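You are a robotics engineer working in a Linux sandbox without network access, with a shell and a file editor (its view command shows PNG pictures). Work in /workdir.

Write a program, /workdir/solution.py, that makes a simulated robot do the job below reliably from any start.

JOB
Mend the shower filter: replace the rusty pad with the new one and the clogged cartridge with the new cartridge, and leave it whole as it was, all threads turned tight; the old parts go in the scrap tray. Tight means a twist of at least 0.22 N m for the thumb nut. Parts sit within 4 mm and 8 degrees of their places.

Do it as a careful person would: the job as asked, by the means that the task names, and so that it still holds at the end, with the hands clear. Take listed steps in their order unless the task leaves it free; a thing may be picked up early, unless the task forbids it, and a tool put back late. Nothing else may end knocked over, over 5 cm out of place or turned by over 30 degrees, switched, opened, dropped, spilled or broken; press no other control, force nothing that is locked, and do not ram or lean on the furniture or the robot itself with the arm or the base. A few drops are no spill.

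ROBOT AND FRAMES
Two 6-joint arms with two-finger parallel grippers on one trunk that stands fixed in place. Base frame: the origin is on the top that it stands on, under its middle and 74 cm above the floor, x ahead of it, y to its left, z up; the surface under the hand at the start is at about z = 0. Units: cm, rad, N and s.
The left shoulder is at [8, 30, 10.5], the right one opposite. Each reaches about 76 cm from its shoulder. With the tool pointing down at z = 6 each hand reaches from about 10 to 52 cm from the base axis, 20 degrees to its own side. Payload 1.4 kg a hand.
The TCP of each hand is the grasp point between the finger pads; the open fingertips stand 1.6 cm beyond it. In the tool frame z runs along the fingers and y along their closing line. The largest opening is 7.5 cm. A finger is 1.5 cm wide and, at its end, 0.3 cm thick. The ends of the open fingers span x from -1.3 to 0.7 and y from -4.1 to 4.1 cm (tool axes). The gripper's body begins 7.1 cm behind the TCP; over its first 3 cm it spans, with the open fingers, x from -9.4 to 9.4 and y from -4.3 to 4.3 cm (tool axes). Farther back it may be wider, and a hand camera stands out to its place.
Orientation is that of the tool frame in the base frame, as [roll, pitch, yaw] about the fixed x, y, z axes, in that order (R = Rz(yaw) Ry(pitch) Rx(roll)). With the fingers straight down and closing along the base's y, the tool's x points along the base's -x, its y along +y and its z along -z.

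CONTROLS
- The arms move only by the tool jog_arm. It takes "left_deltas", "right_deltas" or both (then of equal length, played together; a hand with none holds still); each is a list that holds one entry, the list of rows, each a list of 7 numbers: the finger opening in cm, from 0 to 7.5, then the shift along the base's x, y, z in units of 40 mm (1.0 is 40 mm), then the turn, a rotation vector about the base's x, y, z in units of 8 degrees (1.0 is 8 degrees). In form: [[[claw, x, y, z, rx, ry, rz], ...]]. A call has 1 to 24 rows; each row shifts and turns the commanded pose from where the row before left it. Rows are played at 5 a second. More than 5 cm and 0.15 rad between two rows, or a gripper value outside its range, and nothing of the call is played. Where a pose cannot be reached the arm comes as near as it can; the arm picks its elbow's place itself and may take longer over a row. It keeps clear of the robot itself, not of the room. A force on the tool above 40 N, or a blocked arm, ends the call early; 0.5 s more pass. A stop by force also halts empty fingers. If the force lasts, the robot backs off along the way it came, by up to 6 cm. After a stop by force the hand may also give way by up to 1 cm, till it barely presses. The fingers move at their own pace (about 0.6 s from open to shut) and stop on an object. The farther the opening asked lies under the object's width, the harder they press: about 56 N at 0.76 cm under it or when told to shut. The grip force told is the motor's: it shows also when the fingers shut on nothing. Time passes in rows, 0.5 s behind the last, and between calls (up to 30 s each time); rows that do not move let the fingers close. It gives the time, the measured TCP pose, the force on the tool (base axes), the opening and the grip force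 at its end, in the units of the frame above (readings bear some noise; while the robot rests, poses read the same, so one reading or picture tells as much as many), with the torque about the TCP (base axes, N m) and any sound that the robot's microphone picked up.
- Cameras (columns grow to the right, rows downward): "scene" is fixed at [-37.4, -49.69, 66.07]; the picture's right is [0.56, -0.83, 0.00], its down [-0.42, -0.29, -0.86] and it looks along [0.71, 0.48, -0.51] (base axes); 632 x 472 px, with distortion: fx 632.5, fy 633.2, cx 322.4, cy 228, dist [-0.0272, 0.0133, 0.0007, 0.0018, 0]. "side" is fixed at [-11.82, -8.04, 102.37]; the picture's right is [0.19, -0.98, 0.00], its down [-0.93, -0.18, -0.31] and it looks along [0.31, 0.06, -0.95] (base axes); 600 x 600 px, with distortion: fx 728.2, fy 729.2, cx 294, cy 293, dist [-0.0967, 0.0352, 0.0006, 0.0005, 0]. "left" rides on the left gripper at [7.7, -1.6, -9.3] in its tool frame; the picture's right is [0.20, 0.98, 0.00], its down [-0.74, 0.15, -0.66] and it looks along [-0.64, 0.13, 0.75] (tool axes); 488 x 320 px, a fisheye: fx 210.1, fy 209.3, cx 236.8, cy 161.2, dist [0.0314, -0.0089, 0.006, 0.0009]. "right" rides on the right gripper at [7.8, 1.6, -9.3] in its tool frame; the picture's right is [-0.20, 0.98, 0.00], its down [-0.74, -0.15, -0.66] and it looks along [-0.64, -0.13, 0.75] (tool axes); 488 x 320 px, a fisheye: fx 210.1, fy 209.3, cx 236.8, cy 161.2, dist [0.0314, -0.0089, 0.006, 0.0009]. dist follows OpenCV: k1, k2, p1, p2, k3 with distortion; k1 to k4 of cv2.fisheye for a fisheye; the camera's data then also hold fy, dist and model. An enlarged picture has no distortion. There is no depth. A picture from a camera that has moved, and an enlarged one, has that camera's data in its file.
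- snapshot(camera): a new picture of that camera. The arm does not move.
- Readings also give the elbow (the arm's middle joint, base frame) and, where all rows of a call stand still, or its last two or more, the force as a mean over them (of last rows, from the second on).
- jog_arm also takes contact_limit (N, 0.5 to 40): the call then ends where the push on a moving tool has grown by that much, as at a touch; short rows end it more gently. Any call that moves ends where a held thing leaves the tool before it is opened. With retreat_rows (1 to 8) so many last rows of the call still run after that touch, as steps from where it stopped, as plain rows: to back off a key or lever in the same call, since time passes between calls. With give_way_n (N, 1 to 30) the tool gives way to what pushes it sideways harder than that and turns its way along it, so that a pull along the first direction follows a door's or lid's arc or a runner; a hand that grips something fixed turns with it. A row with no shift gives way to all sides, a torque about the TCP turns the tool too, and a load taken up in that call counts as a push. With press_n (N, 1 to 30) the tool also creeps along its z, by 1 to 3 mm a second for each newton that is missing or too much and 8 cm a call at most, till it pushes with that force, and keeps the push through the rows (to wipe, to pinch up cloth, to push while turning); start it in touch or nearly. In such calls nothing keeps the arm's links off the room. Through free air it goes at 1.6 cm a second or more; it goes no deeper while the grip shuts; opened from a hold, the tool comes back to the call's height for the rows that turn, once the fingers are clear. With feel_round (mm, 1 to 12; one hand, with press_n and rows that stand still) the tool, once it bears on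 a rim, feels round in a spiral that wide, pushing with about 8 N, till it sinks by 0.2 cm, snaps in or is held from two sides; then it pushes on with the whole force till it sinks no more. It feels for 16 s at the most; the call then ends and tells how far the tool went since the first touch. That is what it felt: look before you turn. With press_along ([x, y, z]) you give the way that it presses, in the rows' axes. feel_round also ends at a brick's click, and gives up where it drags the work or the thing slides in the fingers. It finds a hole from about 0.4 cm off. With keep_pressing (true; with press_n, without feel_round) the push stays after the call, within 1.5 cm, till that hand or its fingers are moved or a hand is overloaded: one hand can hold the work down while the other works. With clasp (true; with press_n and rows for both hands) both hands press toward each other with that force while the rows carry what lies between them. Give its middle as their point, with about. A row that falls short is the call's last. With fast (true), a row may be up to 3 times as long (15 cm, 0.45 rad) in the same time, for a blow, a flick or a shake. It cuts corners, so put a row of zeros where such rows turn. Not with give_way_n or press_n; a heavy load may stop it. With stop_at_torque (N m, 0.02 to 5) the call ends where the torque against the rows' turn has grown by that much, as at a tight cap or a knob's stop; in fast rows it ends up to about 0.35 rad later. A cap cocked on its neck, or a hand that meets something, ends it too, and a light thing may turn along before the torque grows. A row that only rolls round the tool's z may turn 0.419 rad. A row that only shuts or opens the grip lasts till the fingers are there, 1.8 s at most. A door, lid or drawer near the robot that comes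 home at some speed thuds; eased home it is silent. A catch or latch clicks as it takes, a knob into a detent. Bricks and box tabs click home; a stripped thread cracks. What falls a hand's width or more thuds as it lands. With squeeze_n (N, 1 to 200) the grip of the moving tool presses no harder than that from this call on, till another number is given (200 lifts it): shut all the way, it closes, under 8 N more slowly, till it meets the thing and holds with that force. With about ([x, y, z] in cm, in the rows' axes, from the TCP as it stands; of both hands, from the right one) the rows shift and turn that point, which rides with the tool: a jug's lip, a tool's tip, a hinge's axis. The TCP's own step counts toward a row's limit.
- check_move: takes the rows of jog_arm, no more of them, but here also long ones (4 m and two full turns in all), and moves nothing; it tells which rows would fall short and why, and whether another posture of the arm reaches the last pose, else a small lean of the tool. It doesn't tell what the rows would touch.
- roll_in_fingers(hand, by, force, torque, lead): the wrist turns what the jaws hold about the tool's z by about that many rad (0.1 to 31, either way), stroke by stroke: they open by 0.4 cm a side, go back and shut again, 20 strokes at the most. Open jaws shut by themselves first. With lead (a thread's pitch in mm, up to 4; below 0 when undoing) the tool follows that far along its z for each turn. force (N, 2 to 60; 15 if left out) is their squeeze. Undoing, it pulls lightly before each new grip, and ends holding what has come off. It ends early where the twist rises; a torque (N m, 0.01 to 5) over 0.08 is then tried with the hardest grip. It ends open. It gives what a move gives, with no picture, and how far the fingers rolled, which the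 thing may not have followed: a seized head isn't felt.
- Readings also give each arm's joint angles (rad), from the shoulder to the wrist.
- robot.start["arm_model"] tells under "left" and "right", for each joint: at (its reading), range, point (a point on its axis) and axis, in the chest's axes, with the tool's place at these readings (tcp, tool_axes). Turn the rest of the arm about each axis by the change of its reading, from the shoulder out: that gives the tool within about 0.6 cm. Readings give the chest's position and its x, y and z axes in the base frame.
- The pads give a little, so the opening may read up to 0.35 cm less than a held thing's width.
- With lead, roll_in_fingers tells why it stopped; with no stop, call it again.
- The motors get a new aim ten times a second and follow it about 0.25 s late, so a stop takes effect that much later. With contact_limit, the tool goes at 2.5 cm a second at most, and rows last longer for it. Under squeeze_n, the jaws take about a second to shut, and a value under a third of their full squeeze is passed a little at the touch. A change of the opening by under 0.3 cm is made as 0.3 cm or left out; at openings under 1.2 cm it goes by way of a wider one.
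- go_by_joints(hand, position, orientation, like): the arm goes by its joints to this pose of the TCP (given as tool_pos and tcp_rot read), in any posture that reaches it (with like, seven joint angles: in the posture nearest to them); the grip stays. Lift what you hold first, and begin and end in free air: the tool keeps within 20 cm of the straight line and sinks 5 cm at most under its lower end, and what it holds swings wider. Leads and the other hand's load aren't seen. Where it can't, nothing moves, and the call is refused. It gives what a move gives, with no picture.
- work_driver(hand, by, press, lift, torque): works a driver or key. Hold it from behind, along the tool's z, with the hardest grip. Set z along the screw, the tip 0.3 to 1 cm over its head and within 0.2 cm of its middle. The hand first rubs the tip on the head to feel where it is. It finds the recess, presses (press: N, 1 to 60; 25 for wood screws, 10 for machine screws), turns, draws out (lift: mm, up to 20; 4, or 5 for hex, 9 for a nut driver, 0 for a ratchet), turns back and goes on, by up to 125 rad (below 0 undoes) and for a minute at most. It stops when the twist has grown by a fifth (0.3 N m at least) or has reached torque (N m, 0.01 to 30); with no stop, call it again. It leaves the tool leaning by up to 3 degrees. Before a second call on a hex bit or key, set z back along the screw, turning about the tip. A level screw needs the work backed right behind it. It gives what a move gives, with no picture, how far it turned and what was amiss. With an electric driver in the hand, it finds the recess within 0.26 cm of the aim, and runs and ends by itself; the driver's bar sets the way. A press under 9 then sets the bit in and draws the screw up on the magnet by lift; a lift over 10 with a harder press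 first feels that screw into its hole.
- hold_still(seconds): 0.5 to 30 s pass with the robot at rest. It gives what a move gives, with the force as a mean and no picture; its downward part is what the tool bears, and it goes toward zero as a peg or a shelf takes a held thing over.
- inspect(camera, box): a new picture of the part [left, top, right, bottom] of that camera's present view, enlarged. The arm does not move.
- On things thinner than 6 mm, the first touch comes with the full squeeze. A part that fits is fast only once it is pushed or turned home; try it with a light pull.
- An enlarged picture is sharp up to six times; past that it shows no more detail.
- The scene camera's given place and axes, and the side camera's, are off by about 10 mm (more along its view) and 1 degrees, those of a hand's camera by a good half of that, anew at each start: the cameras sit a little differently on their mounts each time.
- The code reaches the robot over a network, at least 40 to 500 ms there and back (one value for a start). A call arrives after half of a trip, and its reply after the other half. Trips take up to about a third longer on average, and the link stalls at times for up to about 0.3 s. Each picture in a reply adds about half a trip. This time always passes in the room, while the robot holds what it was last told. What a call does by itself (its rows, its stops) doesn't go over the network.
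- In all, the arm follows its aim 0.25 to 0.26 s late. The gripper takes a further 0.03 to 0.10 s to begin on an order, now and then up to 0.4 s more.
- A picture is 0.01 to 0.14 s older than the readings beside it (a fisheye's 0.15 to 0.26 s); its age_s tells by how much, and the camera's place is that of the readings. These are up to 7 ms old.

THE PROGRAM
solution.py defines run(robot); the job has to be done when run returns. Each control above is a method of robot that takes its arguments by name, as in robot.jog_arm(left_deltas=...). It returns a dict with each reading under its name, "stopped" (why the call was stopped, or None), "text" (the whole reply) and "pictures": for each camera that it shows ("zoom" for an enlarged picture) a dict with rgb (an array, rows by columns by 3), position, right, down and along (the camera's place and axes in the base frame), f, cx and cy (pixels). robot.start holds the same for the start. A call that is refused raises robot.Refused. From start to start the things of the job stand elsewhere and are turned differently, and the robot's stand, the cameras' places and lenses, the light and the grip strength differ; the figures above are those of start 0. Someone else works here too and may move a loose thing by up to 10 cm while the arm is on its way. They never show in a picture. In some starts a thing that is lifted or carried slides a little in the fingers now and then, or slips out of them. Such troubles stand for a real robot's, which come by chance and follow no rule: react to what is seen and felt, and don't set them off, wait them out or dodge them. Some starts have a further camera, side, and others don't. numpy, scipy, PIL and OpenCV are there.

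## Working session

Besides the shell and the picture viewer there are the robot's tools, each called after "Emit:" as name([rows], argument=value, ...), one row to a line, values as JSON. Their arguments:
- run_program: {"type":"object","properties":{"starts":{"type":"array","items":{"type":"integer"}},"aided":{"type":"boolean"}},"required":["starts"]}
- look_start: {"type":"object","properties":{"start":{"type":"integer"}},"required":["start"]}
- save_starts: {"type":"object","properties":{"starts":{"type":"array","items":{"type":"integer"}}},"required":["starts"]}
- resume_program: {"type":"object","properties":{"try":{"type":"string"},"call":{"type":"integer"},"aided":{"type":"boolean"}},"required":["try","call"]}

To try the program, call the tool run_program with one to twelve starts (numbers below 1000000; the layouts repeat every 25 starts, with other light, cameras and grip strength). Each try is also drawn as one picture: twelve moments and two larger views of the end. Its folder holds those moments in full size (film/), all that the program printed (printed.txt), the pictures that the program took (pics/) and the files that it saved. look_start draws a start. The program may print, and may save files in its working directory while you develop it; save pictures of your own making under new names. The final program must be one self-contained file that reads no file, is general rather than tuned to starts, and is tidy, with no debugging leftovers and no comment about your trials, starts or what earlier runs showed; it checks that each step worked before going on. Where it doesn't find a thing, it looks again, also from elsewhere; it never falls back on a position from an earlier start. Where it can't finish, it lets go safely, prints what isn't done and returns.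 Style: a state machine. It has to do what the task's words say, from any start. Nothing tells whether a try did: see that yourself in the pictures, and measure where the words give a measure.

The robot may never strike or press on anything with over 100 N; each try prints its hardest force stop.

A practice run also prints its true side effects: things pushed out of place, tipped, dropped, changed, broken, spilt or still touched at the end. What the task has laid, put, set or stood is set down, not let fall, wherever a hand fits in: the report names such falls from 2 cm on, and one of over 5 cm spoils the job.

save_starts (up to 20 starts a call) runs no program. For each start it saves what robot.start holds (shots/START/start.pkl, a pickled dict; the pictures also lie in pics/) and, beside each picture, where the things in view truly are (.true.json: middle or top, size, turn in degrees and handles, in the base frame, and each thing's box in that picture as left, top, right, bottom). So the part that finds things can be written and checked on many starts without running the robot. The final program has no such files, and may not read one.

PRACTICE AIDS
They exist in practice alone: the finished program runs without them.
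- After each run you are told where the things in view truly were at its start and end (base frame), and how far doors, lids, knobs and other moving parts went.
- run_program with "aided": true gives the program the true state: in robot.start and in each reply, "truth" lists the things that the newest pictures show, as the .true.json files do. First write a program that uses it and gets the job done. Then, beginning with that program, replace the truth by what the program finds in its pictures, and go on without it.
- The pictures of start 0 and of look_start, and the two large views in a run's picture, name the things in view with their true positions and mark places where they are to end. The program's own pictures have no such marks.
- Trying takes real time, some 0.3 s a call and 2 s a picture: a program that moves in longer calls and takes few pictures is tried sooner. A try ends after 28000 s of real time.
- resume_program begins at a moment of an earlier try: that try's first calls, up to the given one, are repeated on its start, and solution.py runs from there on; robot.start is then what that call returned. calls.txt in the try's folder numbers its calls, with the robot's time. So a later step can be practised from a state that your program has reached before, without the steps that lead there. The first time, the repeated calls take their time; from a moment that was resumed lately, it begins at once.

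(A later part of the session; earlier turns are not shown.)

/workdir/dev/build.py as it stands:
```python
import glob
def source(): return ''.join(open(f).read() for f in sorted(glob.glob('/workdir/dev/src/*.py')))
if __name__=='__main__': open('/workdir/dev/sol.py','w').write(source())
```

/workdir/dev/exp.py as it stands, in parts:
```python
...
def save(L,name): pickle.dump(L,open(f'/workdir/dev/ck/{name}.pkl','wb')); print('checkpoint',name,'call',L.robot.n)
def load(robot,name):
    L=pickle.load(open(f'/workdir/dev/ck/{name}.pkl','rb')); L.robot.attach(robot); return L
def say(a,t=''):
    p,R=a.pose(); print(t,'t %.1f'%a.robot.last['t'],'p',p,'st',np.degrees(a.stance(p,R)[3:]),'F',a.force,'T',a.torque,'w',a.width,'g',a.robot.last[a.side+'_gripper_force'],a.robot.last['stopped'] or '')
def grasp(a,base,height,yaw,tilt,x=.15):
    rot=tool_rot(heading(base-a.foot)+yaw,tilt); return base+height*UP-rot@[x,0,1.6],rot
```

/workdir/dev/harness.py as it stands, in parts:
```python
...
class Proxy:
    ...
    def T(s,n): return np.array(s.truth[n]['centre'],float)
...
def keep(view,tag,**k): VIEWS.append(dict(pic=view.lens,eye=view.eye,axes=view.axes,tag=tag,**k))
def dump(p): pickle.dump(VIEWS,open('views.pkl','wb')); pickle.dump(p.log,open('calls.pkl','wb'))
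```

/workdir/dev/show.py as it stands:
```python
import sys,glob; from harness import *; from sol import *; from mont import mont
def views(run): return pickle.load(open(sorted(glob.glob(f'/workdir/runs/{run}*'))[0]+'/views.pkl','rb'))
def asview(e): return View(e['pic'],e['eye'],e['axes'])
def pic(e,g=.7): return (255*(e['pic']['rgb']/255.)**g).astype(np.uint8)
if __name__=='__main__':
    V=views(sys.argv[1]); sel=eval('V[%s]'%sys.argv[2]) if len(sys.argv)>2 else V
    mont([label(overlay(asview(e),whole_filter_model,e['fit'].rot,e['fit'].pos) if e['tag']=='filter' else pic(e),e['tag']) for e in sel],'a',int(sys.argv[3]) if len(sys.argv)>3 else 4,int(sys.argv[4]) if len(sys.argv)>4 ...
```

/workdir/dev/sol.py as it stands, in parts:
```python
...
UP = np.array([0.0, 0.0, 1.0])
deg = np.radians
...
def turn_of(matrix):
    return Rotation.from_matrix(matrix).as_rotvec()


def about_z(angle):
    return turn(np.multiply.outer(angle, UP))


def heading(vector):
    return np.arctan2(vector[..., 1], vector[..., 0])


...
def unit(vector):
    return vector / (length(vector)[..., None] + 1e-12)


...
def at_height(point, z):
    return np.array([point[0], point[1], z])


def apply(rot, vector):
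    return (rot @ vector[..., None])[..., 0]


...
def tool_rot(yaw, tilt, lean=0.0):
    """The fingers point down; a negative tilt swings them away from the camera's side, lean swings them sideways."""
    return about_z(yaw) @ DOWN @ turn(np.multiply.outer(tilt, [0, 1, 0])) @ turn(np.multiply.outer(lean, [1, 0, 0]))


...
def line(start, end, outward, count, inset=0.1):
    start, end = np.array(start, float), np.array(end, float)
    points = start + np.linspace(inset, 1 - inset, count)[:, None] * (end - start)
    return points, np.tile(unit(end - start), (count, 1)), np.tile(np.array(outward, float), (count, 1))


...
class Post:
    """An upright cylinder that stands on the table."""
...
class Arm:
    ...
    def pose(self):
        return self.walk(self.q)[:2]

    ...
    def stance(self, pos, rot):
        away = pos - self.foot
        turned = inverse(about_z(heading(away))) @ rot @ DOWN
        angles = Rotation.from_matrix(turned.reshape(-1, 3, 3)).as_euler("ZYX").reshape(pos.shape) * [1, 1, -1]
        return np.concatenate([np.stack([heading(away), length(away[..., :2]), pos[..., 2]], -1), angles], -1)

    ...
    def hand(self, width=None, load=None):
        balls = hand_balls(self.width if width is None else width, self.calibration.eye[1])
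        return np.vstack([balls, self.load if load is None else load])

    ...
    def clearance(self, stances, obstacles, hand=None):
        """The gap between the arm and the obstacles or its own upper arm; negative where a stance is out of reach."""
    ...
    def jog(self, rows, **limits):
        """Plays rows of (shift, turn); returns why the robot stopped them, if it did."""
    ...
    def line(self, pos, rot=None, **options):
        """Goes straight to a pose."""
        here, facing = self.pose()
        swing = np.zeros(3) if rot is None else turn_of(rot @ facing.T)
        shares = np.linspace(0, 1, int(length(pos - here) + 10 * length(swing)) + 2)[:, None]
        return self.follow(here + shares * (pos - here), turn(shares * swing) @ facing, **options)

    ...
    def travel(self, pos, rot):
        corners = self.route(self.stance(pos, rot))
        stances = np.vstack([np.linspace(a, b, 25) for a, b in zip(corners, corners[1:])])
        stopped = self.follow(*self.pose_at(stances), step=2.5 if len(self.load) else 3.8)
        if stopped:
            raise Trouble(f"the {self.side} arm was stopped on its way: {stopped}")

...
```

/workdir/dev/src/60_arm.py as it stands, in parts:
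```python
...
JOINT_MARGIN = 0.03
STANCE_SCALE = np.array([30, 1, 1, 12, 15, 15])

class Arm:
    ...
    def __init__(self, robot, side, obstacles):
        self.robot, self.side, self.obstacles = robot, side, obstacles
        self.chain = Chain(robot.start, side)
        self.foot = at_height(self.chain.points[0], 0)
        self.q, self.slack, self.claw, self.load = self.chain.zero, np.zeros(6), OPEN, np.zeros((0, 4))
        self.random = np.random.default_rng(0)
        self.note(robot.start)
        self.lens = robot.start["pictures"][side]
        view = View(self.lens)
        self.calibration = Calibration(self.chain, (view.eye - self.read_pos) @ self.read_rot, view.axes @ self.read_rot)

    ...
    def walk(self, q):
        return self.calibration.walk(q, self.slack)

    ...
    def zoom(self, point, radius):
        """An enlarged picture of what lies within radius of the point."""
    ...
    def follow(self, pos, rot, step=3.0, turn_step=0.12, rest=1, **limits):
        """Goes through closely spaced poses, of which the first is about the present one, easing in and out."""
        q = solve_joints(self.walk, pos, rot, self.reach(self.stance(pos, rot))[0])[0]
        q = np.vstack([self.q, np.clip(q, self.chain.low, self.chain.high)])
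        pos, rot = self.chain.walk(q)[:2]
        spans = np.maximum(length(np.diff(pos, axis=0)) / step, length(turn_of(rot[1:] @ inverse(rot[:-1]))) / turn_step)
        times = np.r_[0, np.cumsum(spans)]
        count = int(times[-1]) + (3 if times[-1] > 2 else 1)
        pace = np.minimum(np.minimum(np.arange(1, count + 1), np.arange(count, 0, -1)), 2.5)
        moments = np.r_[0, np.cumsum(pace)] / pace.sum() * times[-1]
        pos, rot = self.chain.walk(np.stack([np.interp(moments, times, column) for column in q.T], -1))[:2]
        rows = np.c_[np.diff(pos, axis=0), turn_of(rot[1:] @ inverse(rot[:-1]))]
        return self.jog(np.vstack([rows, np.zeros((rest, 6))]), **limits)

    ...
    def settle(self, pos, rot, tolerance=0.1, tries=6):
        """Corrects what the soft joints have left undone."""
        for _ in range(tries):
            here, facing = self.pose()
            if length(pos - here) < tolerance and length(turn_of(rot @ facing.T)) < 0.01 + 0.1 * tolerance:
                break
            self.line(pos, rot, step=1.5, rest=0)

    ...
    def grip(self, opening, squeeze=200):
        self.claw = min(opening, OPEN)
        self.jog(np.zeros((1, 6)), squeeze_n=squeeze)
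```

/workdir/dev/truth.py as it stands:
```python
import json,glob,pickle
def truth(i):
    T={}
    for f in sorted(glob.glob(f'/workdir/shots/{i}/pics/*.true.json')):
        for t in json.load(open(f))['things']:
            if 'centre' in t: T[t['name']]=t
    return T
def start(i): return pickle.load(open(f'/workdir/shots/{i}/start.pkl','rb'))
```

Emit:
resume_program(try="008_start0", call=33, aided=true)

```text
start 0: the program ran to its end; ended at 85 s after 40 calls; force stops 0; side effects: none; picture: runs/009_start0/film.png
truly, at the start (base frame, cm): new pad middle [16.3, -15.0, 1.0], turned -114.0 degrees; new cartridge middle [31.5, -27.7, 3.0], turned -142.0 degrees; spreader disc middle [23.5, -5.0, 12.6], turned -90.0 degrees; filter bell middle [23.5, -5.0, 9.1], turned -90.0 degrees; sealing ring middle [23.5, -5.0, 14.6], turned -90.0 degrees; thumb nut middle [23.5, -5.0, 16.0], turned -90.0 degrees; rusty pad middle [23.5, -5.0, 5.0], turned -90.0 degrees; clogged cartridge middle [23.5, -5.0, 9.0], turned -90.0 degrees; scrap tray top [26.6, 14.3, 0.4], turned -93.0 degrees; scrap tray middle [26.6, 14.3, 1.5], turned -93.0 degrees; leaflet middle [49.4, 1.1, 13.3], turned -93.0 degrees
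truly, at the end (base frame, cm): new pad middle [16.3, -15.0, 1.0], turned -114.0 degrees; new cartridge middle [31.5, -27.7, 3.0], turned -142.0 degrees; spreader disc middle [23.5, -5.0, 12.6], turned -90.0 degrees; filter bell middle [23.5, -5.0, 9.1], turned -90.0 degrees; sealing ring middle [23.5, -5.0, 14.6], turned -90.0 degrees; thumb nut middle [23.5, -5.0, 16.0], turned -90.0 degrees; rusty pad middle [23.5, -5.0, 5.0], turned -90.0 degrees; clogged cartridge middle [23.5, -5.0, 9.0], turned -90.0 degrees; scrap tray top [26.6, 14.3, 0.4], turned -93.0 degrees; scrap tray middle [26.6, 14.3, 1.5], turned -93.0 degrees; leaflet middle [49.4, 1.1, 13.3], turned -93.0 degrees
1 0 [0 0 0 0 0 0] [0. 0. 0. 0. 0. 0.]
1 0 [0 0 0 0 0 0] [0. 0. 0. 0. 0. 0.]
1 0 [0 0 0 0 0 0] [0. 0. 0. 0. 0. 0.]
1 0 [0 0 0 0 0 0] [0. 0. 0. 0. 0. 0.]
1 0 [0 0 0 0 0 0] [0. 0. 0. 0. 0. 0.]
1 0 [3 3 3 3 3 3] [-3.3 -2.5 -2.1 -3.8 -3.8 -3. ]
1 0 [6 6 6 6 6 6] [-3.7 -5.2 -5.2 -6.  -5.9 -6.9]
1 0 [9 9 9 9 9 9] [ -7.1  -8.1  -2.2  -7.8 -10.7 -10.2]
1 0 [12 12 12 12 12 12] [-3.9 -3.3 -4.6 -0.  -6.2 -2.8]
1 0 [15 15 15 15 15 15] [-6.2 -4.6 -5.7 -3.3 -8.9 -4.1]
1 0 [18 18 18 18 18 18] [-4.5 -6.  -6.1 -3.8 -5.5 -6.8]
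1 0 [21 21 21 21 21 21] [-6.5 -3.7 -8.4 -1.3 -7.5 -9.3]
1 0 [24 24 24 24 24 24] [ -8.1  -7.2  -2.5  -5.3 -10.5 -13.9]
1 0 [21 21 21 21 21 21] [ -6.4  -2.1  -0.1  -0.9  -7.6 -10.1]
1 0 [18 18 18 18 18 18] [-2.7  0.1  2.8 -0.9 -4.  -8.7]
1 0 [15 15 15 15 15 15] [-2.8  3.1  5.   0.2 -2.1 -5.8]
1 0 [12 12 12 12 12 12] [-0.8  4.4  3.1  0.5  1.9 -2.6]
1 0 [9 9 9 9 9 9] [ 1.   7.5  5.6  3.5  4.5 -0.7]
1 0 [6 6 6 6 6 6] [2.5 9.3 4.2 2.8 5.7 2.1]
1 0 [3 3 3 3 3 3] [2.3 7.5 5.7 1.2 5.3 0.2]
1 0 [0 0 0 0 0 0] [ 1.4  6.6  8.9 -0.3  3.2  2.2]
1 0 [25 25 25 25 25 25] [  0.5 -10.1  -1.5  -5.9  -5.4   0. ]
1 0 [0 0 0 0 0 0] [ 6.3  8.1 13.9  1.9  1.6  4.4]
1 0 [25 25 25 25 25 25] [-0.6 -6.2 -7.1 -6.9 -3.7 -0.1]
1 0 [0 0 0 0 0 0] [-0.4 11.9 13.8 -4.9  1.3 -0.8]
1 0 [25 25 25 25 25 25] [-6.1  1.2 -5.1 -7.9 -8.5 -6.5]
1 0 [0 0 0 0 0 0] [ 6.2 18.1  8.7  1.1  7.   4.8]
4 0 [25 25 25 25 25 25] [ -6.6  -4.5  -3.8  -7.1  -8.9 -10.8]
4 0 [0 0 0 0 0 0] [ 2.4  8.4 10.7  1.   5.1  3.1]
4 0 [25 25 25 25 25 25] [-1.8 -7.1 -5.4 -6.  -9.3 -3.3]
4 0 [0 0 0 0 0 0] [4.  4.6 9.7 1.6 1.  3.9]
4 0 [25 25 25 25 25 25] [ -2.8  -6.6  -7.1  -6.7 -11.   -8.4]
4 0 [0 0 0 0 0 0] [ 4.  13.6  0.8  5.1  4.6  5.1]
4 3 [25 25 25 25 25 25] [-3.3 -2.  -6.7 -2.4 -9.2 -8.2]
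4 3 [0 0 0 0 0 0] [ 3.5 13.   0.3  5.1  3.3  1.7]
4 3 [25 25 25 25 25 25] [ -1.8   0.  -10.9  -2.5  -7.2  -1.4]
4 3 [0 0 0 0 0 0] [ 2.7 12.1  8.8  6.8  5.3  7.7]
4 3 [25 25 25 25 25 25] [-5.2 -8.   4.2 -7.  -9.  -3.6]
4 3 [0 0 0 0 0 0] [-2.2 12.4 -0.4  6.9  1.   1.3]
```

```bash
cd /workdir/dev; cat > ../solution.py <<'E'
import sys; sys.path.insert(0,'/workdir/dev')
from exp import *
def run(robot):
    L=load(robot,'nut0'); a=L.arms[1]
    try:
        p,R=a.pose(); a.line(p+7*UP,R)
        def go(d,n=1,**k):
            p=a.read_pos; R=a.read_rot; a.jog(np.tile(np.r_[np.array(d)/n,0,0,0],(n,1)),**k); return np.r_[(a.read_pos-p-d)*10,np.degrees(turn_of(a.read_rot@R.T))]
        def series(name,d,n,c,**k):
            go([0,0,.8]); go([0,0,-.8]); z=a.read_pos[2]; E=np.array([go(d,n,**k) for i in range(c)]); C=np.cumsum(E,0)
            print(name,'sd of step',E.std(0),'x',np.round(C[:,0],1),'y',np.round(C[:,1],1),'z',np.round(C[:,2],1)); go([0,0,z-a.read_pos[2]],3)
        series('tiny',[0,0,-.002],1,8)
        series('small',[0,0,-.03],1,10)
        series('0.4/1',[0,0,-.4],1,10)
        series('0.4/8',[0,0,-.4],8,10)
        series('0.4/1 contact',[0,0,-.4],1,10,contact_limit=8)
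    finally: dump(L.robot)
E
```

```text
(no output)
```

Emit:
resume_program(try="008_start0", call=33, aided=true)

```text
start 0: the program ran to its end; ended at 111 s after 64 calls; force stops 0; side effects: none; picture: runs/010_start0/film.png
truly, at the start (base frame, cm): new pad middle [16.3, -15.0, 1.0], turned -114.0 degrees; new cartridge middle [31.5, -27.7, 3.0], turned -142.0 degrees; spreader disc middle [23.5, -5.0, 12.6], turned -90.0 degrees; filter bell middle [23.5, -5.0, 9.1], turned -90.0 degrees; sealing ring middle [23.5, -5.0, 14.6], turned -90.0 degrees; thumb nut middle [23.5, -5.0, 16.0], turned -90.0 degrees; rusty pad middle [23.5, -5.0, 5.0], turned -90.0 degrees; clogged cartridge middle [23.5, -5.0, 9.0], turned -90.0 degrees; scrap tray top [26.6, 14.3, 0.4], turned -93.0 degrees; scrap tray middle [26.6, 14.3, 1.5], turned -93.0 degrees; leaflet middle [49.4, 1.1, 13.3], turned -93.0 degrees
truly, at the end (base frame, cm): new pad middle [16.3, -15.0, 1.0], turned -114.0 degrees; new cartridge middle [31.5, -27.7, 3.0], turned -142.0 degrees; spreader disc middle [23.5, -5.0, 12.6], turned -90.0 degrees; filter bell middle [23.5, -5.0, 9.1], turned -90.0 degrees; sealing ring middle [23.5, -5.0, 14.6], turned -90.0 degrees; thumb nut middle [23.5, -5.0, 16.0], turned -90.0 degrees; rusty pad middle [23.5, -5.0, 5.0], turned -90.0 degrees; clogged cartridge middle [23.5, -5.0, 9.0], turned -90.0 degrees; scrap tray top [26.6, 14.3, 0.4], turned -93.0 degrees; scrap tray middle [26.6, 14.3, 1.5], turned -93.0 degrees; leaflet middle [49.4, 1.1, 13.3], turned -93.0 degrees
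tiny sd of step [0.03 0.   0.   0.01 0.04 0.02] x [0.1 0.1 0.1 0.1 0.1 0.1 0.1 0.1] y [0. 0. 0. 0. 0. 0. 0. 0.] z [0.  0.  0.1 0.1 0.1 0.1 0.1 0.2]
small sd of step [0.39 0.26 0.51 0.02 0.02 0.08] x [ 0.   0.9  0.4  0.4  0.4 -0.1 -0.1 -0.1 -0.6 -0.6] y [-0.1 -0.5 -0.4 -0.5 -0.5 -0.6 -0.6 -0.6 -0.2 -0.8] z [0.3 0.3 0.5 0.8 1.1 0.5 0.8 1.1 1.4 0.1]
0.4/1 sd of step [0.44 0.43 0.82 0.08 0.04 0.07] x [-0.5 -0.4 -0.2 -0.8 -1.3 -1.2 -0.3 -0.8 -0.8 -0.8] y [ 0.4 -0.4  0.  -0.3 -0.8 -1.3 -1.  -0.7 -0.4 -0.2] z [-1.   0.6 -0.2 -0.8  0.1  0.7 -0.   0.1  0.6  0.1]
0.4/8 sd of step [0.37 0.42 0.91 0.08 0.06 0.06] x [ 0.2  0.2  0.  -0.4  0.2 -0.5 -0.4 -0.3 -0.7 -0.4] y [ 0.3  0.4  0.7  0.5 -0.1  0.2  0.1  0.4 -0.3  0.4] z [ 0.4  0.8 -0.7  0.8  1.3  0.2  0.9  0.6  1.1  0. ]
0.4/1 contact sd of step [0.38 0.28 0.48 0.08 0.06 0.05] x [-0.5 -1.  -0.9 -1.2 -0.6 -1.2 -1.3 -0.9 -1.1 -1. ] y [ 0.3  0.1  0.4  0.1  0.2  0.3 -0.1  0.3  0.5  0.9] z [-0.  -0.3 -0.2 -0.6  0.  -0.8 -0.   0.3  0.9  0.7]
```

```bash
cd /workdir/dev; python3 - <<'E'
p='src/60_arm.py'; s=open(p).read()
s=s.replace('''STANCE_SCALE =''','''DRAG = np.array([3.0, 6.0, 5.0, 3.5, 4.5, 3.5]) * 1e-3     # how far friction holds each joint behind its aim
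STANCE_SCALE =''')
s=s.replace('''        self.random = np''','''        self.drag = np.zeros(6)
        self.random = np''')
s=s.replace('''        pos, rot = self.chain.walk(np.stack([np.interp(moments, times, column) for column in q.T], -1))[:2]
''','''        q = np.stack([np.interp(moments, times, column) for column in q.T], -1)
        drags = [self.drag]
        for change in np.diff(q, axis=0):
            drags.append(np.clip(drags[-1] + 2 * change, -DRAG, DRAG))
        pos, rot = self.chain.walk(q + drags - self.drag)[:2]
        self.drag = drags[-1]
''')
open(p,'w').write(s)
E
python3 build.py
cat >> exp.py <<'E'
def swing(a,axis,angle,rise=0,**k):
    p,R=a.pose(); t=np.linspace(0,1,30); W=about_z(t*angle); return a.follow(axis+apply(W,p-axis)+np.outer(t*rise,UP),W@R,**k)
def tr(L,n):
    t=L.robot.truth[n]; return '%s %s yaw %s tilt %s'%(n,t['centre'],t['yaw'],t['tilt'])
E
cat > ../solution.py <<'E'
import sys; sys.path.insert(0,'/workdir/dev')
from exp import *
def run(robot):
    L=load(robot,'nut0'); a=L.arms[1]; a.drag=np.zeros(6); seat=at_height(L.site,15.1)
    try:
        a.grip(5.0); z=0
        for k in range(5):
            p,R=grasp(a,seat,.9+z,deg(-40),deg(-25)); a.settle(p,R,.1,3); say(a,'open')
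            a.grip(0,20); say(a,'shut'); 
            if k==0:
                keep(a.zoom(seat+UP,3),'held')
                for i in range(8): swing(a,seat,deg(10),rest=2); say(a,' turn')
            else: swing(a,seat,deg(80),rest=2); say(a,' turn')
            keep(a.zoom(seat+UP,3),'turned'); print(tr(L,'thumb nut'))
            p1,R1=a.pose(); a.line(p1+.5*UP,R1,rest=2); say(a,' pull'); print('   rise',a.pose()[0]-p1)
            if a.pose()[0][2]-p1[2]>.35: break
            a.jog(np.array([[0,0,-.5,0,0,0]])); say(a,' back')
            a.grip(5.0); swing(a,seat,deg(-80))
        save(L,'nut1')
    finally: dump(L.robot)
E
```

```text
(no output)
```

Emit:
resume_program(try="008_start0", call=33, aided=true)

```text
start 0: the program ran to its end; ended at 118 s after 50 calls; force stops 0; side effects: none; picture: runs/011_start0/film.png
truly, at the start (base frame, cm): new pad middle [16.3, -15.0, 1.0], turned -114.0 degrees; new cartridge middle [31.5, -27.7, 3.0], turned -142.0 degrees; spreader disc middle [23.5, -5.0, 12.6], turned -90.0 degrees; filter bell middle [23.5, -5.0, 9.1], turned -90.0 degrees; sealing ring middle [23.5, -5.0, 14.6], turned -90.0 degrees; thumb nut middle [23.5, -5.0, 16.0], turned -90.0 degrees; rusty pad middle [23.5, -5.0, 5.0], turned -90.0 degrees; clogged cartridge middle [23.5, -5.0, 9.0], turned -90.0 degrees; scrap tray top [26.6, 14.3, 0.4], turned -93.0 degrees; scrap tray middle [26.6, 14.3, 1.5], turned -93.0 degrees; leaflet middle [49.4, 1.1, 13.3], turned -93.0 degrees
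truly, at the end (base frame, cm): new pad middle [16.3, -15.0, 1.0], turned -114.0 degrees; new cartridge middle [31.5, -27.7, 3.0], turned -142.0 degrees; spreader disc middle [23.5, -5.0, 12.6], turned -90.0 degrees; filter bell middle [23.5, -5.0, 9.1], turned -90.0 degrees; sealing ring middle [23.5, -5.0, 14.7], turned -90.0 degrees; thumb nut middle [23.5, -5.0, 16.1], turned -55.0 degrees; rusty pad middle [23.5, -5.0, 5.0], turned -90.0 degrees; clogged cartridge middle [23.5, -5.0, 9.0], turned -90.0 degrees; scrap tray top [26.6, 14.3, 0.4], turned -93.0 degrees; scrap tray middle [26.6, 14.3, 1.5], turned -93.0 degrees; leaflet middle [49.4, 1.1, 13.3], turned -93.0 degrees
[-0.25 -1.25 -0.44] T [ 0.05  0.05 -0.02] w 3.51 g 17.3 
 turn t 69.9 p [23.65 -5.46 17.51] st [ 40.52 -24.9    0.81] F [-1.03 -0.79  0.21] T [ 0.03 -0.06 -0.02] w 3.51 g 16.8 
thumb nut [23.5, -5.0, 16.0] yaw 68.0 tilt 0
 pull t 71.3 p [23.65 -5.48 17.54] st [ 40.62 -24.61   0.61] F [-1.06  0.46 -4.18] T [-0.01 -0.17 -0.07] w 3.51 g 16.7 
   rise [ 0.   -0.01  0.03]
 back t 72.1 p [23.67 -5.48 17.51] st [ 40.78 -24.59   0.64] F [-0.5  0.   0.8] T [ 0.   -0.06 -0.07] w 3.51 g 16.7 
open t 77.7 p [22.96 -5.13 17.52] st [-41.32 -24.87  -0.11] F [-0.5 -0.5 -0.9] T [ 0.01 -0.01  0.02] w 5.02 g 0.1 
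shut t 79.7 p [23.02 -5.17 17.53] st [-41.06 -25.11   0.23] F [-0.08 -0.5  -0.17] T [0.13 0.01 0.02] w 3.48 g 16.4 
 turn t 83.5 p [23.66 -5.49 17.53] st [ 40.22 -24.94   0.71] F [-0.8  -1.51 -0.33] T [-0.01 -0.04 -0.03] w 3.48 g 16.4 
thumb nut [23.5, -5.0, 16.1] yaw 146.0 tilt 0
 pull t 85.0 p [23.68 -5.5  17.56] st [ 40.25 -24.39   0.27] F [-1.34 -0.36 -3.27] T [-0.02 -0.22 -0.01] w 3.48 g 16.1 
   rise [ 0.02 -0.01  0.03]
 back t 85.8 p [23.65 -5.48 17.56] st [ 40.27 -24.5    0.27] F [-0.3 -0.3  1.5] T [ 0.01 -0.16  0.01] w 3.48 g 15.9 
open t 91.3 p [22.97 -5.12 17.42] st [-40.85 -24.97  -0.03] F [ 0.2 -1.6 -0.9] T [-0.01  0.    0.04] w 4.99 g 0.0 
shut t 93.2 p [23.02 -5.14 17.43] st [-40.92 -25.23   0.52] F [ 0.22 -1.1   0.01] T [0.2  0.05 0.03] w 3.46 g 16.4 
 turn t 97.0 p [23.64 -5.48 17.46] st [ 40.38 -25.3    0.91] F [-0.12 -0.05  0.24] T [-0.06  0.17 -0.04] w 3.46 g 16.6 
thumb nut [23.5, -5.0, 16.1] yaw -135.0 tilt 0
 pull t 99.1 p [23.64 -5.46 17.48] st [ 40.41 -24.63   0.31] F [-0.98 -0.45 -2.2 ] T [ 0.06  0.12 -0.04] w 3.46 g 16.6 
   rise [0.   0.02 0.02]
 back t 99.9 p [23.64 -5.47 17.48] st [ 40.43 -24.63   0.31] F [ 1.3 -0.1  1.3] T [-0.04  0.22 -0.02] w 3.46 g 16.4 
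open t 105.4 p [22.93 -5.19 17.55] st [-40.83 -25.2   -0.08] F [-0.1  0.2 -0.3] T [0.02 0.02 0.05] w 4.97 g 0.1 
shut t 107.2 p [22.96 -5.19 17.52] st [-40.89 -25.21  -0.01] F [-0.27 -0.53 -0.14] T [-0.06  0.    0.04] w 3.51 g 16.2 
 turn t 111.1 p [23.7  -5.55 17.56] st [ 40.61 -24.57   0.53] F [-0.62  0.03 -0.22] T [-0.03  0.04 -0.06] w 3.51 g 16.0 
thumb nut [23.5, -5.0, 16.1] yaw -55.0 tilt 0
 pull t 112.5 p [23.7  -5.55 17.59] st [ 40.42 -24.11   0.05] F [-1.63 -0.48 -1.53] T [ 0.05 -0.14 -0.01] w 3.51 g 16.5 
   rise [ 0.   -0.    0.03]
 back t 113.4 p [23.71 -5.55 17.58] st [ 40.53 -24.18   0.15] F [-0.7  0.7  0.8] T [ 0.   -0.1  -0.02] w 3.51 g 17.4 
checkpoint nut1 call 83
```

```bash
cd /workdir/dev; head -16 ../runs/011_start0/printed.txt; python3 show.py 011 : 6 230
cat > ../solution.py <<'E'
import sys; sys.path.insert(0,'/workdir/dev')
from exp import *
def run(robot):
    L=load(robot,'nut1'); a=L.arms[1]; seat=at_height(L.site,15.1)
    try:
        z=.1
        for k in range(26):
            a.grip(4.6); swing(a,seat,deg(-55)-a.stance(*a.pose())[3]+heading(seat-a.foot)-a.stance(*a.pose())[0],rest=0)
            p,R=grasp(a,seat,.9+z,deg(-55),deg(-25)); a.settle(p,R,.1,2)
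            a.grip(0,20); p0=a.pose()[0]; n0=L.robot.n
            swing(a,seat,deg(110),rise=.6,rest=2); p1,R1=a.pose()
            keep(a.zoom(seat+UP,3),'turned'); print(k,n0,tr(L,'thumb nut'),'rise %.2f'%(p1-p0)[2],a.force,a.torque,a.width); z=L.robot.T('thumb nut')[2]-16
            if (p1-p0)[2]>.35: break
            a.jog(np.array([[0,0,-.55,0,0,0]]))
        save(L,'nut2')
    finally: dump(L.robot)
E
```

```text
open t 42.8 p [23.03 -5.11 17.58] st [-40.47 -25.11  -0.08] F [ 0.3  0.8 -0.2] T [-0.04  0.01  0.  ] w 4.99 g 0.0 
shut t 44.8 p [23.02 -5.18 17.55] st [-40.07 -25.01   0.18] F [0.46 0.55 0.08] T [-0.31 -0.11 -0.18] w 3.43 g 16.8 
 turn t 46.4 p [23.1  -5.28 17.55] st [-30.95 -25.15   0.08] F [-0.22  1.2   0.73] T [ 0.05 -0.07 -0.07] w 3.43 g 17.4 
 turn t 47.9 p [23.14 -5.32 17.56] st [-20.8  -24.87  -0.  ] F [ 0.33 -0.45  1.21] T [ 0.19  0.13 -0.05] w 3.43 g 16.3 
 turn t 49.3 p [23.21 -5.42 17.57] st [-10.1  -25.02  -0.2 ] F [-0.56  0.18  1.73] T [-0.01 -0.13 -0.07] w 3.43 g 16.6 
 turn t 50.8 p [23.3  -5.45 17.56] st [ -0.24 -25.04  -0.12] F [0.43 0.73 0.19] T [-0.11 -0.07 -0.06] w 3.43 g 16.8 
 turn t 52.2 p [23.39 -5.5  17.55] st [ 10.13 -24.93  -0.01] F [ 0.25 -0.32  0.1 ] T [-0.02  0.01 -0.06] w 3.43 g 16.7 
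 turn t 53.6 p [23.48 -5.52 17.54] st [ 20.3  -24.5   -0.11] F [-0.5  -0.82  0.25] T [ 0.08 -0.11 -0.05] w 3.43 g 16.3 
 turn t 55.0 p [23.6  -5.54 17.54] st [ 30.44 -24.45  -0.01] F [-1.07 -0.79  0.13] T [-0.01 -0.03 -0.06] w 3.43 g 16.8 
 turn t 56.5 p [23.7  -5.51 17.56] st [ 41.28 -24.07  -0.05] F [-1.63 -0.93 -0.04] T [ 0.11 -0.2  -0.05] w 3.43 g 16.8 
thumb nut [23.5, -5.0, 16.0] yaw -11.0 tilt 0
 pull t 57.9 p [23.72 -5.51 17.59] st [ 41.45 -23.57  -0.5 ] F [-2.28  0.01 -3.34] T [ 0.1  -0.37 -0.01] w 3.43 g 16.9 
   rise [ 0.02 -0.    0.03]
 back t 58.7 p [23.7  -5.5  17.59] st [ 41.39 -23.69  -0.51] F [0.8 0.9 1.8] T [-0.11  0.14 -0.02] w 3.43 g 16.5 
open t 64.2 p [22.98 -5.2  17.47] st [-40.45 -24.89  -0.2 ] F [-0.7 -0.2 -0.7] T [0. 0. 0.] w 5.02 g 0.1 
shut t 66.1 p [23.06 -5.18 17.49] st [-40.44 -25.08   0.46] F [-0.25 -1.25 -0.44] T [ 0.05  0.05 -0.02] w 3.51 g 17.3 
```

View /workdir/view/a.png

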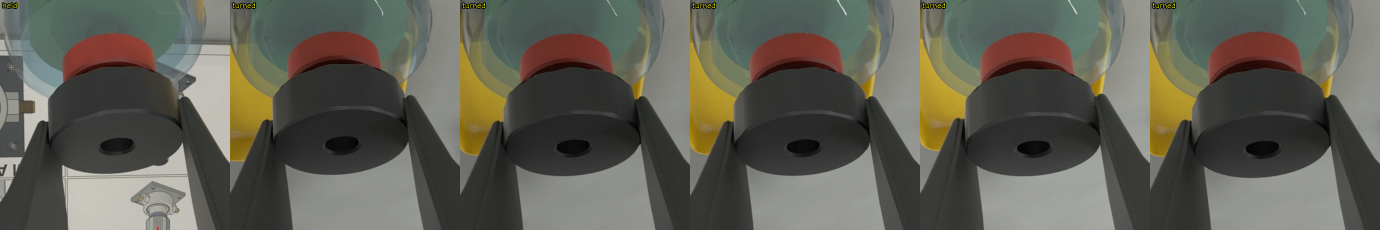

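Emit:
resume_program(try="011_start0", call=83, aided=true)

```text
start 0: the program ran to its end; ended at 347 s after 122 calls; force stops 0; side effects: sf nut is still touched; picture: runs/012_start0/film.png
truly, at the start (base frame, cm): new pad middle [16.3, -15.0, 1.0], turned -114.0 degrees; new cartridge middle [31.5, -27.7, 3.0], turned -142.0 degrees; spreader disc middle [23.5, -5.0, 12.6], turned -90.0 degrees; filter bell middle [23.5, -5.0, 9.1], turned -90.0 degrees; sealing ring middle [23.5, -5.0, 14.6], turned -90.0 degrees; thumb nut middle [23.5, -5.0, 16.0], turned -90.0 degrees; rusty pad middle [23.5, -5.0, 5.0], turned -90.0 degrees; clogged cartridge middle [23.5, -5.0, 9.0], turned -90.0 degrees; scrap tray top [26.6, 14.3, 0.4], turned -93.0 degrees; scrap tray middle [26.6, 14.3, 1.5], turned -93.0 degrees; leaflet middle [49.4, 1.1, 13.3], turned -93.0 degrees
truly, at the end (base frame, cm): new pad middle [16.3, -15.0, 1.0], turned -114.0 degrees; new cartridge middle [31.5, -27.7, 3.0], turned -142.0 degrees; spreader disc middle [23.5, -5.0, 12.6], turned -90.0 degrees; filter bell middle [23.5, -5.0, 9.1], turned -90.0 degrees; sealing ring middle [23.5, -5.0, 14.7], turned -90.0 degrees; thumb nut middle [23.4, -4.8, 17.4], turned -11.0 degrees; rusty pad middle [23.5, -5.0, 5.0], turned -90.0 degrees; clogged cartridge middle [23.5, -5.0, 9.0], turned -90.0 degrees; scrap tray top [26.6, 14.3, 0.4], turned -93.0 degrees; scrap tray middle [26.6, 14.3, 1.5], turned -93.0 degrees; leaflet middle [49.4, 1.1, 13.3], turned -93.0 degrees
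0 88 thumb nut [23.5, -5.0, 16.2] yaw 54.0 tilt 0 rise 0.07 [-1.32 -0.03 -4.75] [ 0.   -0.07 -0.03] 3.51
1 95 thumb nut [23.5, -5.0, 16.2] yaw 161.0 tilt 0 rise 0.05 [-1.91 -0.37 -4.25] [ 0.08 -0.2  -0.02] 3.48
2 103 thumb nut [23.5, -5.0, 16.2] yaw -89.0 tilt 0 rise 0.06 [-0.58 -0.32 -1.65] [ 0.    0.   -0.05] 3.43
3 110 thumb nut [23.5, -5.0, 16.3] yaw 20.0 tilt 0 rise 0.03 [-1.42 -0.07 -3.63] [ 0.02 -0.19 -0.02] 3.51
4 117 thumb nut [23.5, -5.0, 16.3] yaw 126.0 tilt 0 rise 0.04 [-0.96  0.33 -2.41] [-0.02 -0.23 -0.01] 3.43
5 125 thumb nut [23.5, -5.0, 16.4] yaw -124.0 tilt 0 rise 0.07 [-1.69 -0.35 -4.7 ] [ 0.14 -0.2  -0.08] 3.48
6 133 thumb nut [23.5, -5.0, 16.4] yaw -17.0 tilt 0 rise 0.05 [-0.67 -0.53 -3.2 ] [ 0.05 -0.11 -0.03] 3.51
7 139 thumb nut [23.5, -5.0, 16.4] yaw 93.0 tilt 0 rise 0.06 [-0.26  0.84 -5.04] [-0.09 -0.01 -0.02] 3.43
8 146 thumb nut [23.5, -5.0, 16.5] yaw -158.0 tilt 0 rise 0.08 [-0.89 -0.07 -3.1 ] [ 0.01 -0.06 -0.08] 3.51
9 153 thumb nut [23.5, -5.0, 16.5] yaw -52.0 tilt 0 rise 0.04 [-1.3  -0.77 -4.96] [ 0.02 -0.13 -0.04] 3.46
10 160 thumb nut [23.5, -5.0, 16.5] yaw 58.0 tilt 0 rise 0.11 [-0.41  0.01 -3.83] [ 0.02 -0.01 -0.03] 3.46
11 168 thumb nut [23.5, -5.0, 16.6] yaw 165.0 tilt 0 rise 0.03 [-0.73 -0.01 -2.58] [-0.03  0.11 -0.03] 3.51
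12 175 thumb nut [23.5, -5.0, 16.6] yaw -86.0 tilt 0 rise 0.06 [-1.48 -0.4  -2.95] [ 0.09 -0.12 -0.03] 3.43
13 182 thumb nut [23.5, -5.0, 16.7] yaw 23.0 tilt 0 rise 0.06 [-0.36 -0.59 -1.27] [-0.02  0.04 -0.06] 3.51
14 189 thumb nut [23.5, -5.0, 16.7] yaw 130.0 tilt 0 rise 0.05 [-1.63 -0.56 -4.64] [ 0.08 -0.21  0.02] 3.46
15 196 thumb nut [23.5, -5.0, 16.7] yaw -120.0 tilt 0 rise 0.09 [-1.3  -0.02 -1.93] [ 0.07 -0.2  -0.08] 3.46
16 203 thumb nut [23.4, -4.8, 17.4] yaw -11.0 tilt 1 rise 0.65 [-0.61 -0.39 -0.68] [ 0.03 -0.02 -0.06] 3.51
checkpoint nut2 call 205
```

```bash
cd /workdir/dev; cat >> exp.py <<'E'
# name: radius, height, seat, grip height, tilt, x, squeeze
PARTS={'thumb nut':(1.8,1.8,15.1,.9,-25,.15,20),'sealing ring':(1.3,.9,14.2,.34,-25,.15,10),'filter bell':(2.9,10.2,4,5.5,-30,.15,20),'spreader disc':(2.25,1.2,12,.38,-25,.15,15),
 'clogged cartridge':(2.2,6,6,3.8,-25,.15,15),'new cartridge':(2.2,6,6,3.8,-25,.15,15),'rusty pad':(2.15,2,4,.45,20,-.45,10),'new pad':(2.15,2,4,.45,20,-.45,10)}
def shot(L,a,n,tag,base=None,rad=None):
    r,h=PARTS[n][:2]
    if base is None: p,R=a.pose(); base=p+R@L.held
    v=a.zoom(base+h/2*UP,rad or np.hypot(r,h/2)*1.35+.3); keep(v,n+' '+tag,name=n,base=base,truth=dict(L.robot.truth[n]),pose=a.pose(),width=a.width)
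def best_yaw(L,a,n,bases,skip=()):
    r,h,seat,gh,tilt,x,sq=PARTS[n]; yaws=deg(np.arange(-120,121,5.)); obs=[o for k,o in L.things.items() if k not in ('table',n,*skip)]+[Post(a.foot,5,12)]
    st=np.array([[a.stance(*grasp(a,b,gh,y,deg(tilt),x)) for y in yaws] for b in bases]); gap,m=a.clearance(st,obs,a.hand(2*r+2,np.zeros((0,4))))
    sc=np.minimum(gap.min(0),3)+10*np.minimum(m.min(0),.2)-.3*np.abs(yaws); i=sc.argmax(); print('   yaw',np.degrees(yaws[i]).round(),'gap %.1f margin %.2f'%(gap.min(0)[i],m.min(0)[i])); return yaws[i]
def pick(L,a,n,base,lift,skip=()):
    r,h,seat,gh,tilt,x,sq=PARTS[n]; yaw=best_yaw(L,a,n,[base,base+lift*UP],skip); p,R=grasp(a,base,gh,yaw,deg(tilt),x); up=max(h-gh+2,min(lift,17.5-base[2]-gh))
    a.grip(7.5); a.travel(p+up*UP,R); shot(L,a,n,'before',base); a.line(p+.6*UP,R); a.settle(p+.6*UP,R,.12,3); a.line(p,R); shot(L,a,n,'open',base)
    a.grip(0,sq); p1,R1=a.pose(); L.held=R1.T@(base-p1); L.heldR=R1.T; L.things.pop(n,None); print(n,'grip miss',p1-p,'w',a.width)
    for z in np.linspace(0,lift,int(lift/4)+2)[1:]: a.line(p+z*UP,R)
    say(a,'  lifted'); shot(L,a,n,'held'); print('   ',tr(L,n),'nominal',a.pose()[0]+a.pose()[1]@L.held+h/2*UP); setload(L,a,n)
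def setload(L,a,n):
    r,h=PARTS[n][:2]; k=min(r,h/2); pts=[(r-k)*np.array([np.cos(t),np.sin(t),0])+z*UP for t in np.arange(8)*np.pi/4 for z in np.unique(np.linspace(k,h-k,3))]
    a.load=np.c_[np.array(pts)@L.heldR.T+L.held,np.full(len(pts),k)]
def place(L,a,n,base,skip=()):
    r,h,seat,gh,tilt,x,sq=PARTS[n]; yaw=best_yaw(L,a,n,[base,base+4*UP],skip); R=tool_rot(heading(base-a.foot)+yaw,deg(tilt)); p=base-R@L.held
    a.travel(p+(2.5+(3 if base[2] else 0))*UP,R); shot(L,a,n,'over table'); print('   ',tr(L,n),'nominal',a.pose()[0]+a.pose()[1]@L.held+h/2*UP); a.line(p+.8*UP,R); a.settle(p+.8*UP,R,.15,2)
    a.line(p-.3*UP,R,step=.4,rest=2); say(a,'  set'); print('    z off %.2f'%(a.pose()[0][2]-p[2])); a.grip(2*r+1.6); a.load=np.zeros((0,4)); a.line(p+(h-gh+2.5)*UP,R); shot(L,a,n,'left',base); print('   ',tr(L,n)); L.things[n]=Post(base,r,h)
E
cat > ../solution.py <<'E'
import sys; sys.path.insert(0,'/workdir/dev')
from exp import *
def run(robot):
    L=load(robot,'nut2'); a=L.arms[1]; F=at_height(L.site,0)
    try:
        p,R=a.pose(); n='thumb nut'; L.heldR=R.T; L.held=R.T@(-.9*UP)+[.15,0,1.6]; a.line(p+2*UP,R); shot(L,a,n,'held'); setload(L,a,n); L.things['filter']=Post(F,3,16.2)
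        place(L,a,n,np.array([32,-14,0.]))
        for n,spot in (('sealing ring',(34,-40,0)),('filter bell',(20,-52,0)),('spreader disc',(25,-36,0))):
            seat=PARTS[n][2]; pick(L,a,n,F+seat*UP,17.2-seat,['filter']); L.things['filter']=Post(F,2.3,16.2); place(L,a,n,np.array(spot,float))
        save(L,'off3')
    finally: dump(L.robot)
E
```

```text
(no output)
```

Emit:
resume_program(try="012_start0", call=205, aided=true)

```text
start 0: the program ran to its end; ended at 446 s after 72 calls; force stops 0; side effects: none; picture: runs/013_start0/film.png
truly, at the start (base frame, cm): new pad middle [16.3, -15.0, 1.0], turned -114.0 degrees; new cartridge middle [31.5, -27.7, 3.0], turned -142.0 degrees; spreader disc middle [23.5, -5.0, 12.6], turned -90.0 degrees; filter bell middle [23.5, -5.0, 9.1], turned -90.0 degrees; sealing ring middle [23.5, -5.0, 14.6], turned -90.0 degrees; thumb nut middle [23.5, -5.0, 16.0], turned -90.0 degrees; rusty pad middle [23.5, -5.0, 5.0], turned -90.0 degrees; clogged cartridge middle [23.5, -5.0, 9.0], turned -90.0 degrees; scrap tray top [26.6, 14.3, 0.4], turned -93.0 degrees; scrap tray middle [26.6, 14.3, 1.5], turned -93.0 degrees; leaflet middle [49.4, 1.1, 13.3], turned -93.0 degrees
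truly, at the end (base frame, cm): new pad middle [16.3, -15.0, 1.0], turned -114.0 degrees; new cartridge middle [31.5, -27.7, 3.0], turned -142.0 degrees; spreader disc middle [25.7, -35.6, 0.6], turned -116.0 degrees; filter bell middle [21.5, -51.7, 5.1], turned 159.0 degrees; sealing ring middle [35.1, -39.1, 0.5], turned -163.0 degrees; thumb nut middle [32.4, -13.9, 0.9], turned 5.0 degrees; rusty pad middle [23.5, -5.0, 5.0], turned -90.0 degrees; clogged cartridge middle [23.4, -5.1, 9.0], turned -90.0 degrees; scrap tray top [26.6, 14.3, 0.4], turned -93.0 degrees; scrap tray middle [26.6, 14.3, 1.5], turned -93.0 degrees; leaflet middle [49.4, 1.1, 13.3], turned -93.0 degrees
   yaw 95.0 gap 2.8 margin 0.28
    thumb nut [32.2, -13.6, 3.6] yaw 6.0 tilt 1 nominal [ 32.04 -13.82   3.52]
  set t 355.9 p [ 32.46 -14.41   2.39] st [ 95.96 -24.87   0.08] F [0.4  0.15 3.37] T [0.04 0.03 0.  ] w 3.51 g 17.4 
    z off -0.02
    thumb nut [32.4, -13.9, 0.9] yaw 5.0 tilt 0
   yaw 0.0 gap 10.4 margin 0.44
sealing ring grip miss [ 0.    0.11 -0.13] w 2.55
  lifted t 372.6 p [23.18 -5.53 19.01] st [  0.03 -24.8    0.18] F [ 0.  -1.3 -1.7] T [ 0.02 -0.05 -0.03] w 2.55 g 7.7 
    sealing ring [23.4, -5.2, 17.8] yaw -90.0 tilt 1 nominal [23.49 -5.22 17.73]
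   yaw 0.0 gap 5.5 margin 0.64
    sealing ring [34.9, -38.9, 3.1] yaw -162.0 tilt 0 nominal [ 34.03 -39.88   2.99]
  set t 382.6 p [ 33.82 -39.81   1.72] st [ -0.56 -25.38  -0.35] F [-0.17 -0.37  0.86] T [ 0.    0.02 -0.01] w 2.55 g 8.6 
    z off -0.00
    sealing ring [35.1, -39.1, 0.5] yaw -163.0 tilt 0
   yaw 0.0 gap 5.4 margin 0.33
filter bell grip miss [0.15 0.12 0.25] w 5.67
  lifted t 403.0 p [23.12 -5.56 24.22] st [  0.48 -29.98   0.22] F [-0.6 -0.3 -1.6] T [ 0.   -0.01 -0.02] w 5.67 g 15.9 
    filter bell [23.2, -5.1, 22.2] yaw -90.0 tilt 1 nominal [23.32 -5.2  22.11]
   yaw 0.0 gap 3.6 margin 0.62
    filter bell [21.6, -51.1, 7.8] yaw 160.0 tilt 1 nominal [ 20.21 -51.62   7.76]
  set t 415.8 p [ 19.78 -51.83   7.28] st [  0.06 -30.5   -0.16] F [-0.15  0.05 -0.48] T [0.01 0.01 0.03] w 5.67 g 16.4 
    z off 0.07
    filter bell [21.5, -51.7, 5.1] yaw 159.0 tilt 0
   yaw 0.0 gap 8.3 margin 0.43
spreader disc grip miss [0.02 0.02 0.06] w 4.42
  lifted t 434.6 p [23.24 -5.34 19.21] st [ -0.12 -25.09   0.04] F [ 0.6 -1.6 -0.8] T [ 0.03  0.   -0.02] w 4.42 g 10.9 
    spreader disc [23.4, -5.0, 17.9] yaw -89.0 tilt 0 nominal [23.53 -4.92 17.86]
   yaw 45.0 gap 3.2 margin 0.43
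    spreader disc [25.3, -35.5, 3.0] yaw -116.0 tilt 1 nominal [ 24.79 -36.06   3.03]
  set t 443.3 p [ 24.69 -36.32   1.91] st [ 45.86 -25.28   0.17] F [-1.   -0.08  3.83] T [-0.05 -0.03 -0.03] w 4.42 g 10.6 
    z off -0.04
    spreader disc [25.7, -35.6, 0.6] yaw -116.0 tilt 0
checkpoint off3 call 277
```

```bash
cd /workdir/dev; python3 show.py 013 : 6 250
```

```text
(no output)
```

View /workdir/view/a.png

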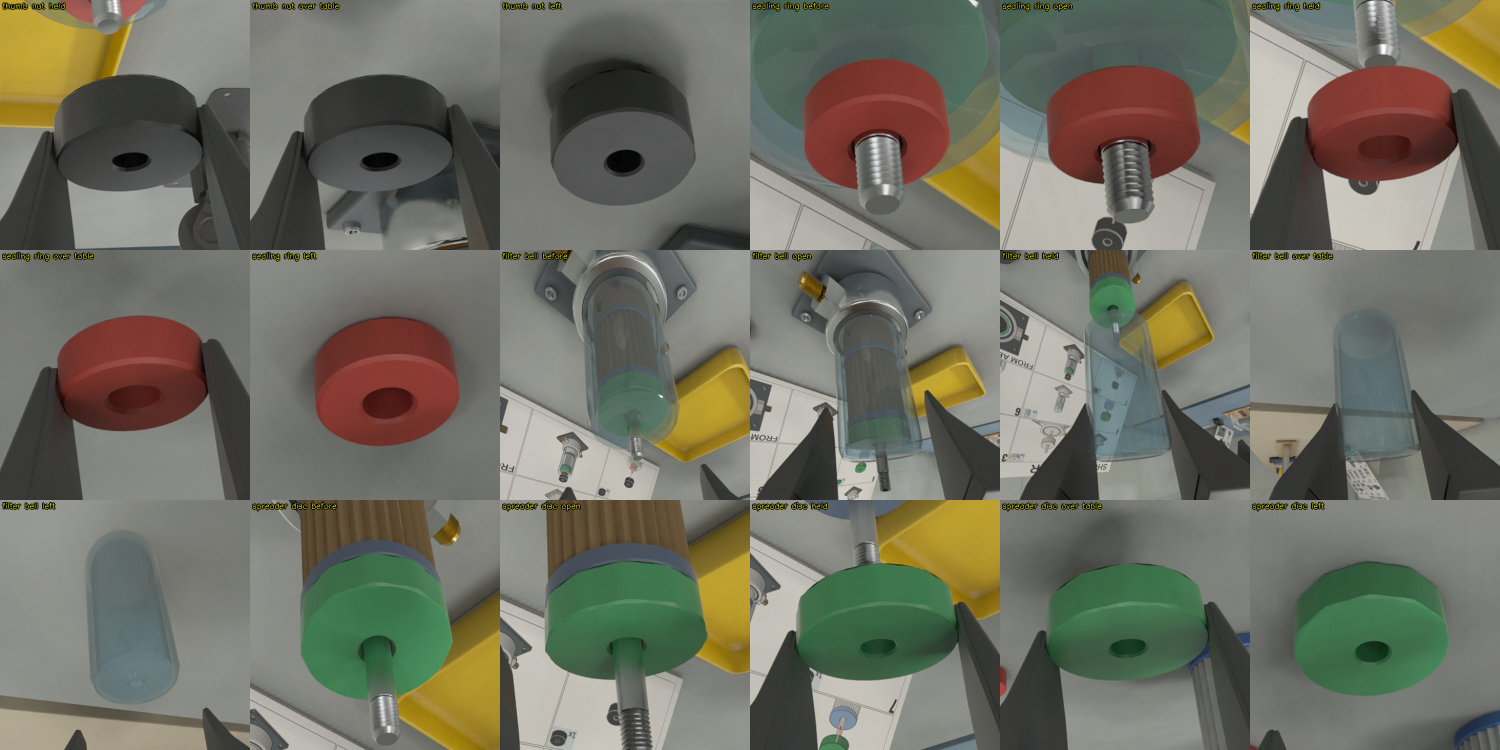

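```bash
cd /workdir/dev; python3 - <<'E'
from truth import *
print({(n,t.get('tilt')) for i in range(40) for n,t in truth(i).items()})
E
cat >> exp.py <<'E'
def rodpic(L,a,tag): keep(a.zoom(at_height(L.site,15.5),2.5),'rod '+tag,base=at_height(L.site,0),pose=a.pose())
def thread(L,a,n,off=(0,0,0),tip=16.2):
    r,h,seat,gh,tilt,x,sq=PARTS[n]; F=at_height(L.site,0); yaw=best_yaw(L,a,n,[F+seat*UP,F+17*UP],['filter']); R=tool_rot(heading(F-a.foot)+yaw,deg(tilt)); side=unit(at_height(R[:,0],0))
    at=lambda z: F+z*UP+np.array(off)-R@L.held
    a.travel(at(17.2)-(r+1.5)*side,R); shot(L,a,n,'beside'); rodpic(L,a,n); print('   ',tr(L,n),'nominal',a.pose()[0]+a.pose()[1]@L.held+h/2*UP)
    a.line(at(17.2),R); a.settle(at(17.2),R,.1,3)
    for z in (16.7,16.2,15.7,15.2):
        a.line(at(z),R,step=.5,rest=2); print('  z',z,'miss',a.pose()[0]-at(z),'F',a.force,'T',a.torque)
    shot(L,a,n,'on'); print('   ',tr(L,n),'nominal',a.pose()[0]+a.pose()[1]@L.held+h/2*UP)
    if seat<15:
      for z in np.linspace(15.2,seat-.2,int((15.2-seat)/3)+2)[1:]:
        a.line(at(z),R,step=1,rest=2); print('  z %.1f'%z,'miss',a.pose()[0]-at(z),'F',a.force,'T',a.torque)
      shot(L,a,n,'seated'); a.grip(2*r+1.6); a.load=np.zeros((0,4)); a.line(at(max(seat+h+1,16.8)),R); shot(L,a,n,'left',F+seat*UP); print('   ',tr(L,n))
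E
cat > ../solution.py <<'E'
import sys; sys.path.insert(0,'/workdir/dev')
from exp import *
def run(robot):
    L=load(robot,'off3'); a=L.arms[1]; F=at_height(L.site,0)
    try:
        n='clogged cartridge'; pick(L,a,n,F+6*UP,11.2,['filter']); L.things['filter']=Post(F,.4,16.2); place(L,a,n,np.array([27,15,.4]),['tray'])
        n='rusty pad'; pick(L,a,n,F+4*UP,13,['filter','plate']); R=a.pose()[1]; a.line(a.pose()[0]-4*unit(at_height(R[:,0],0)),R);  place(L,a,n,np.array([14,4,0.]))
        save(L,'bare')
        n='new pad'; L.things.pop('pad'); pick(L,a,n,L.robot.T(n)*[1,1,0],3); thread(L,a,n)
        save(L,'pad')
    finally: dump(L.robot)
E
```

```text
{('scrap tray', 0), ('leaflet', 0), ('thumb nut', 0), ('spreader disc', 0), ('rusty pad', 0), ('new pad', 0), ('new cartridge', 0), ('sealing ring', 0), ('filter bell', 0), ('clogged cartridge', 0)}
```

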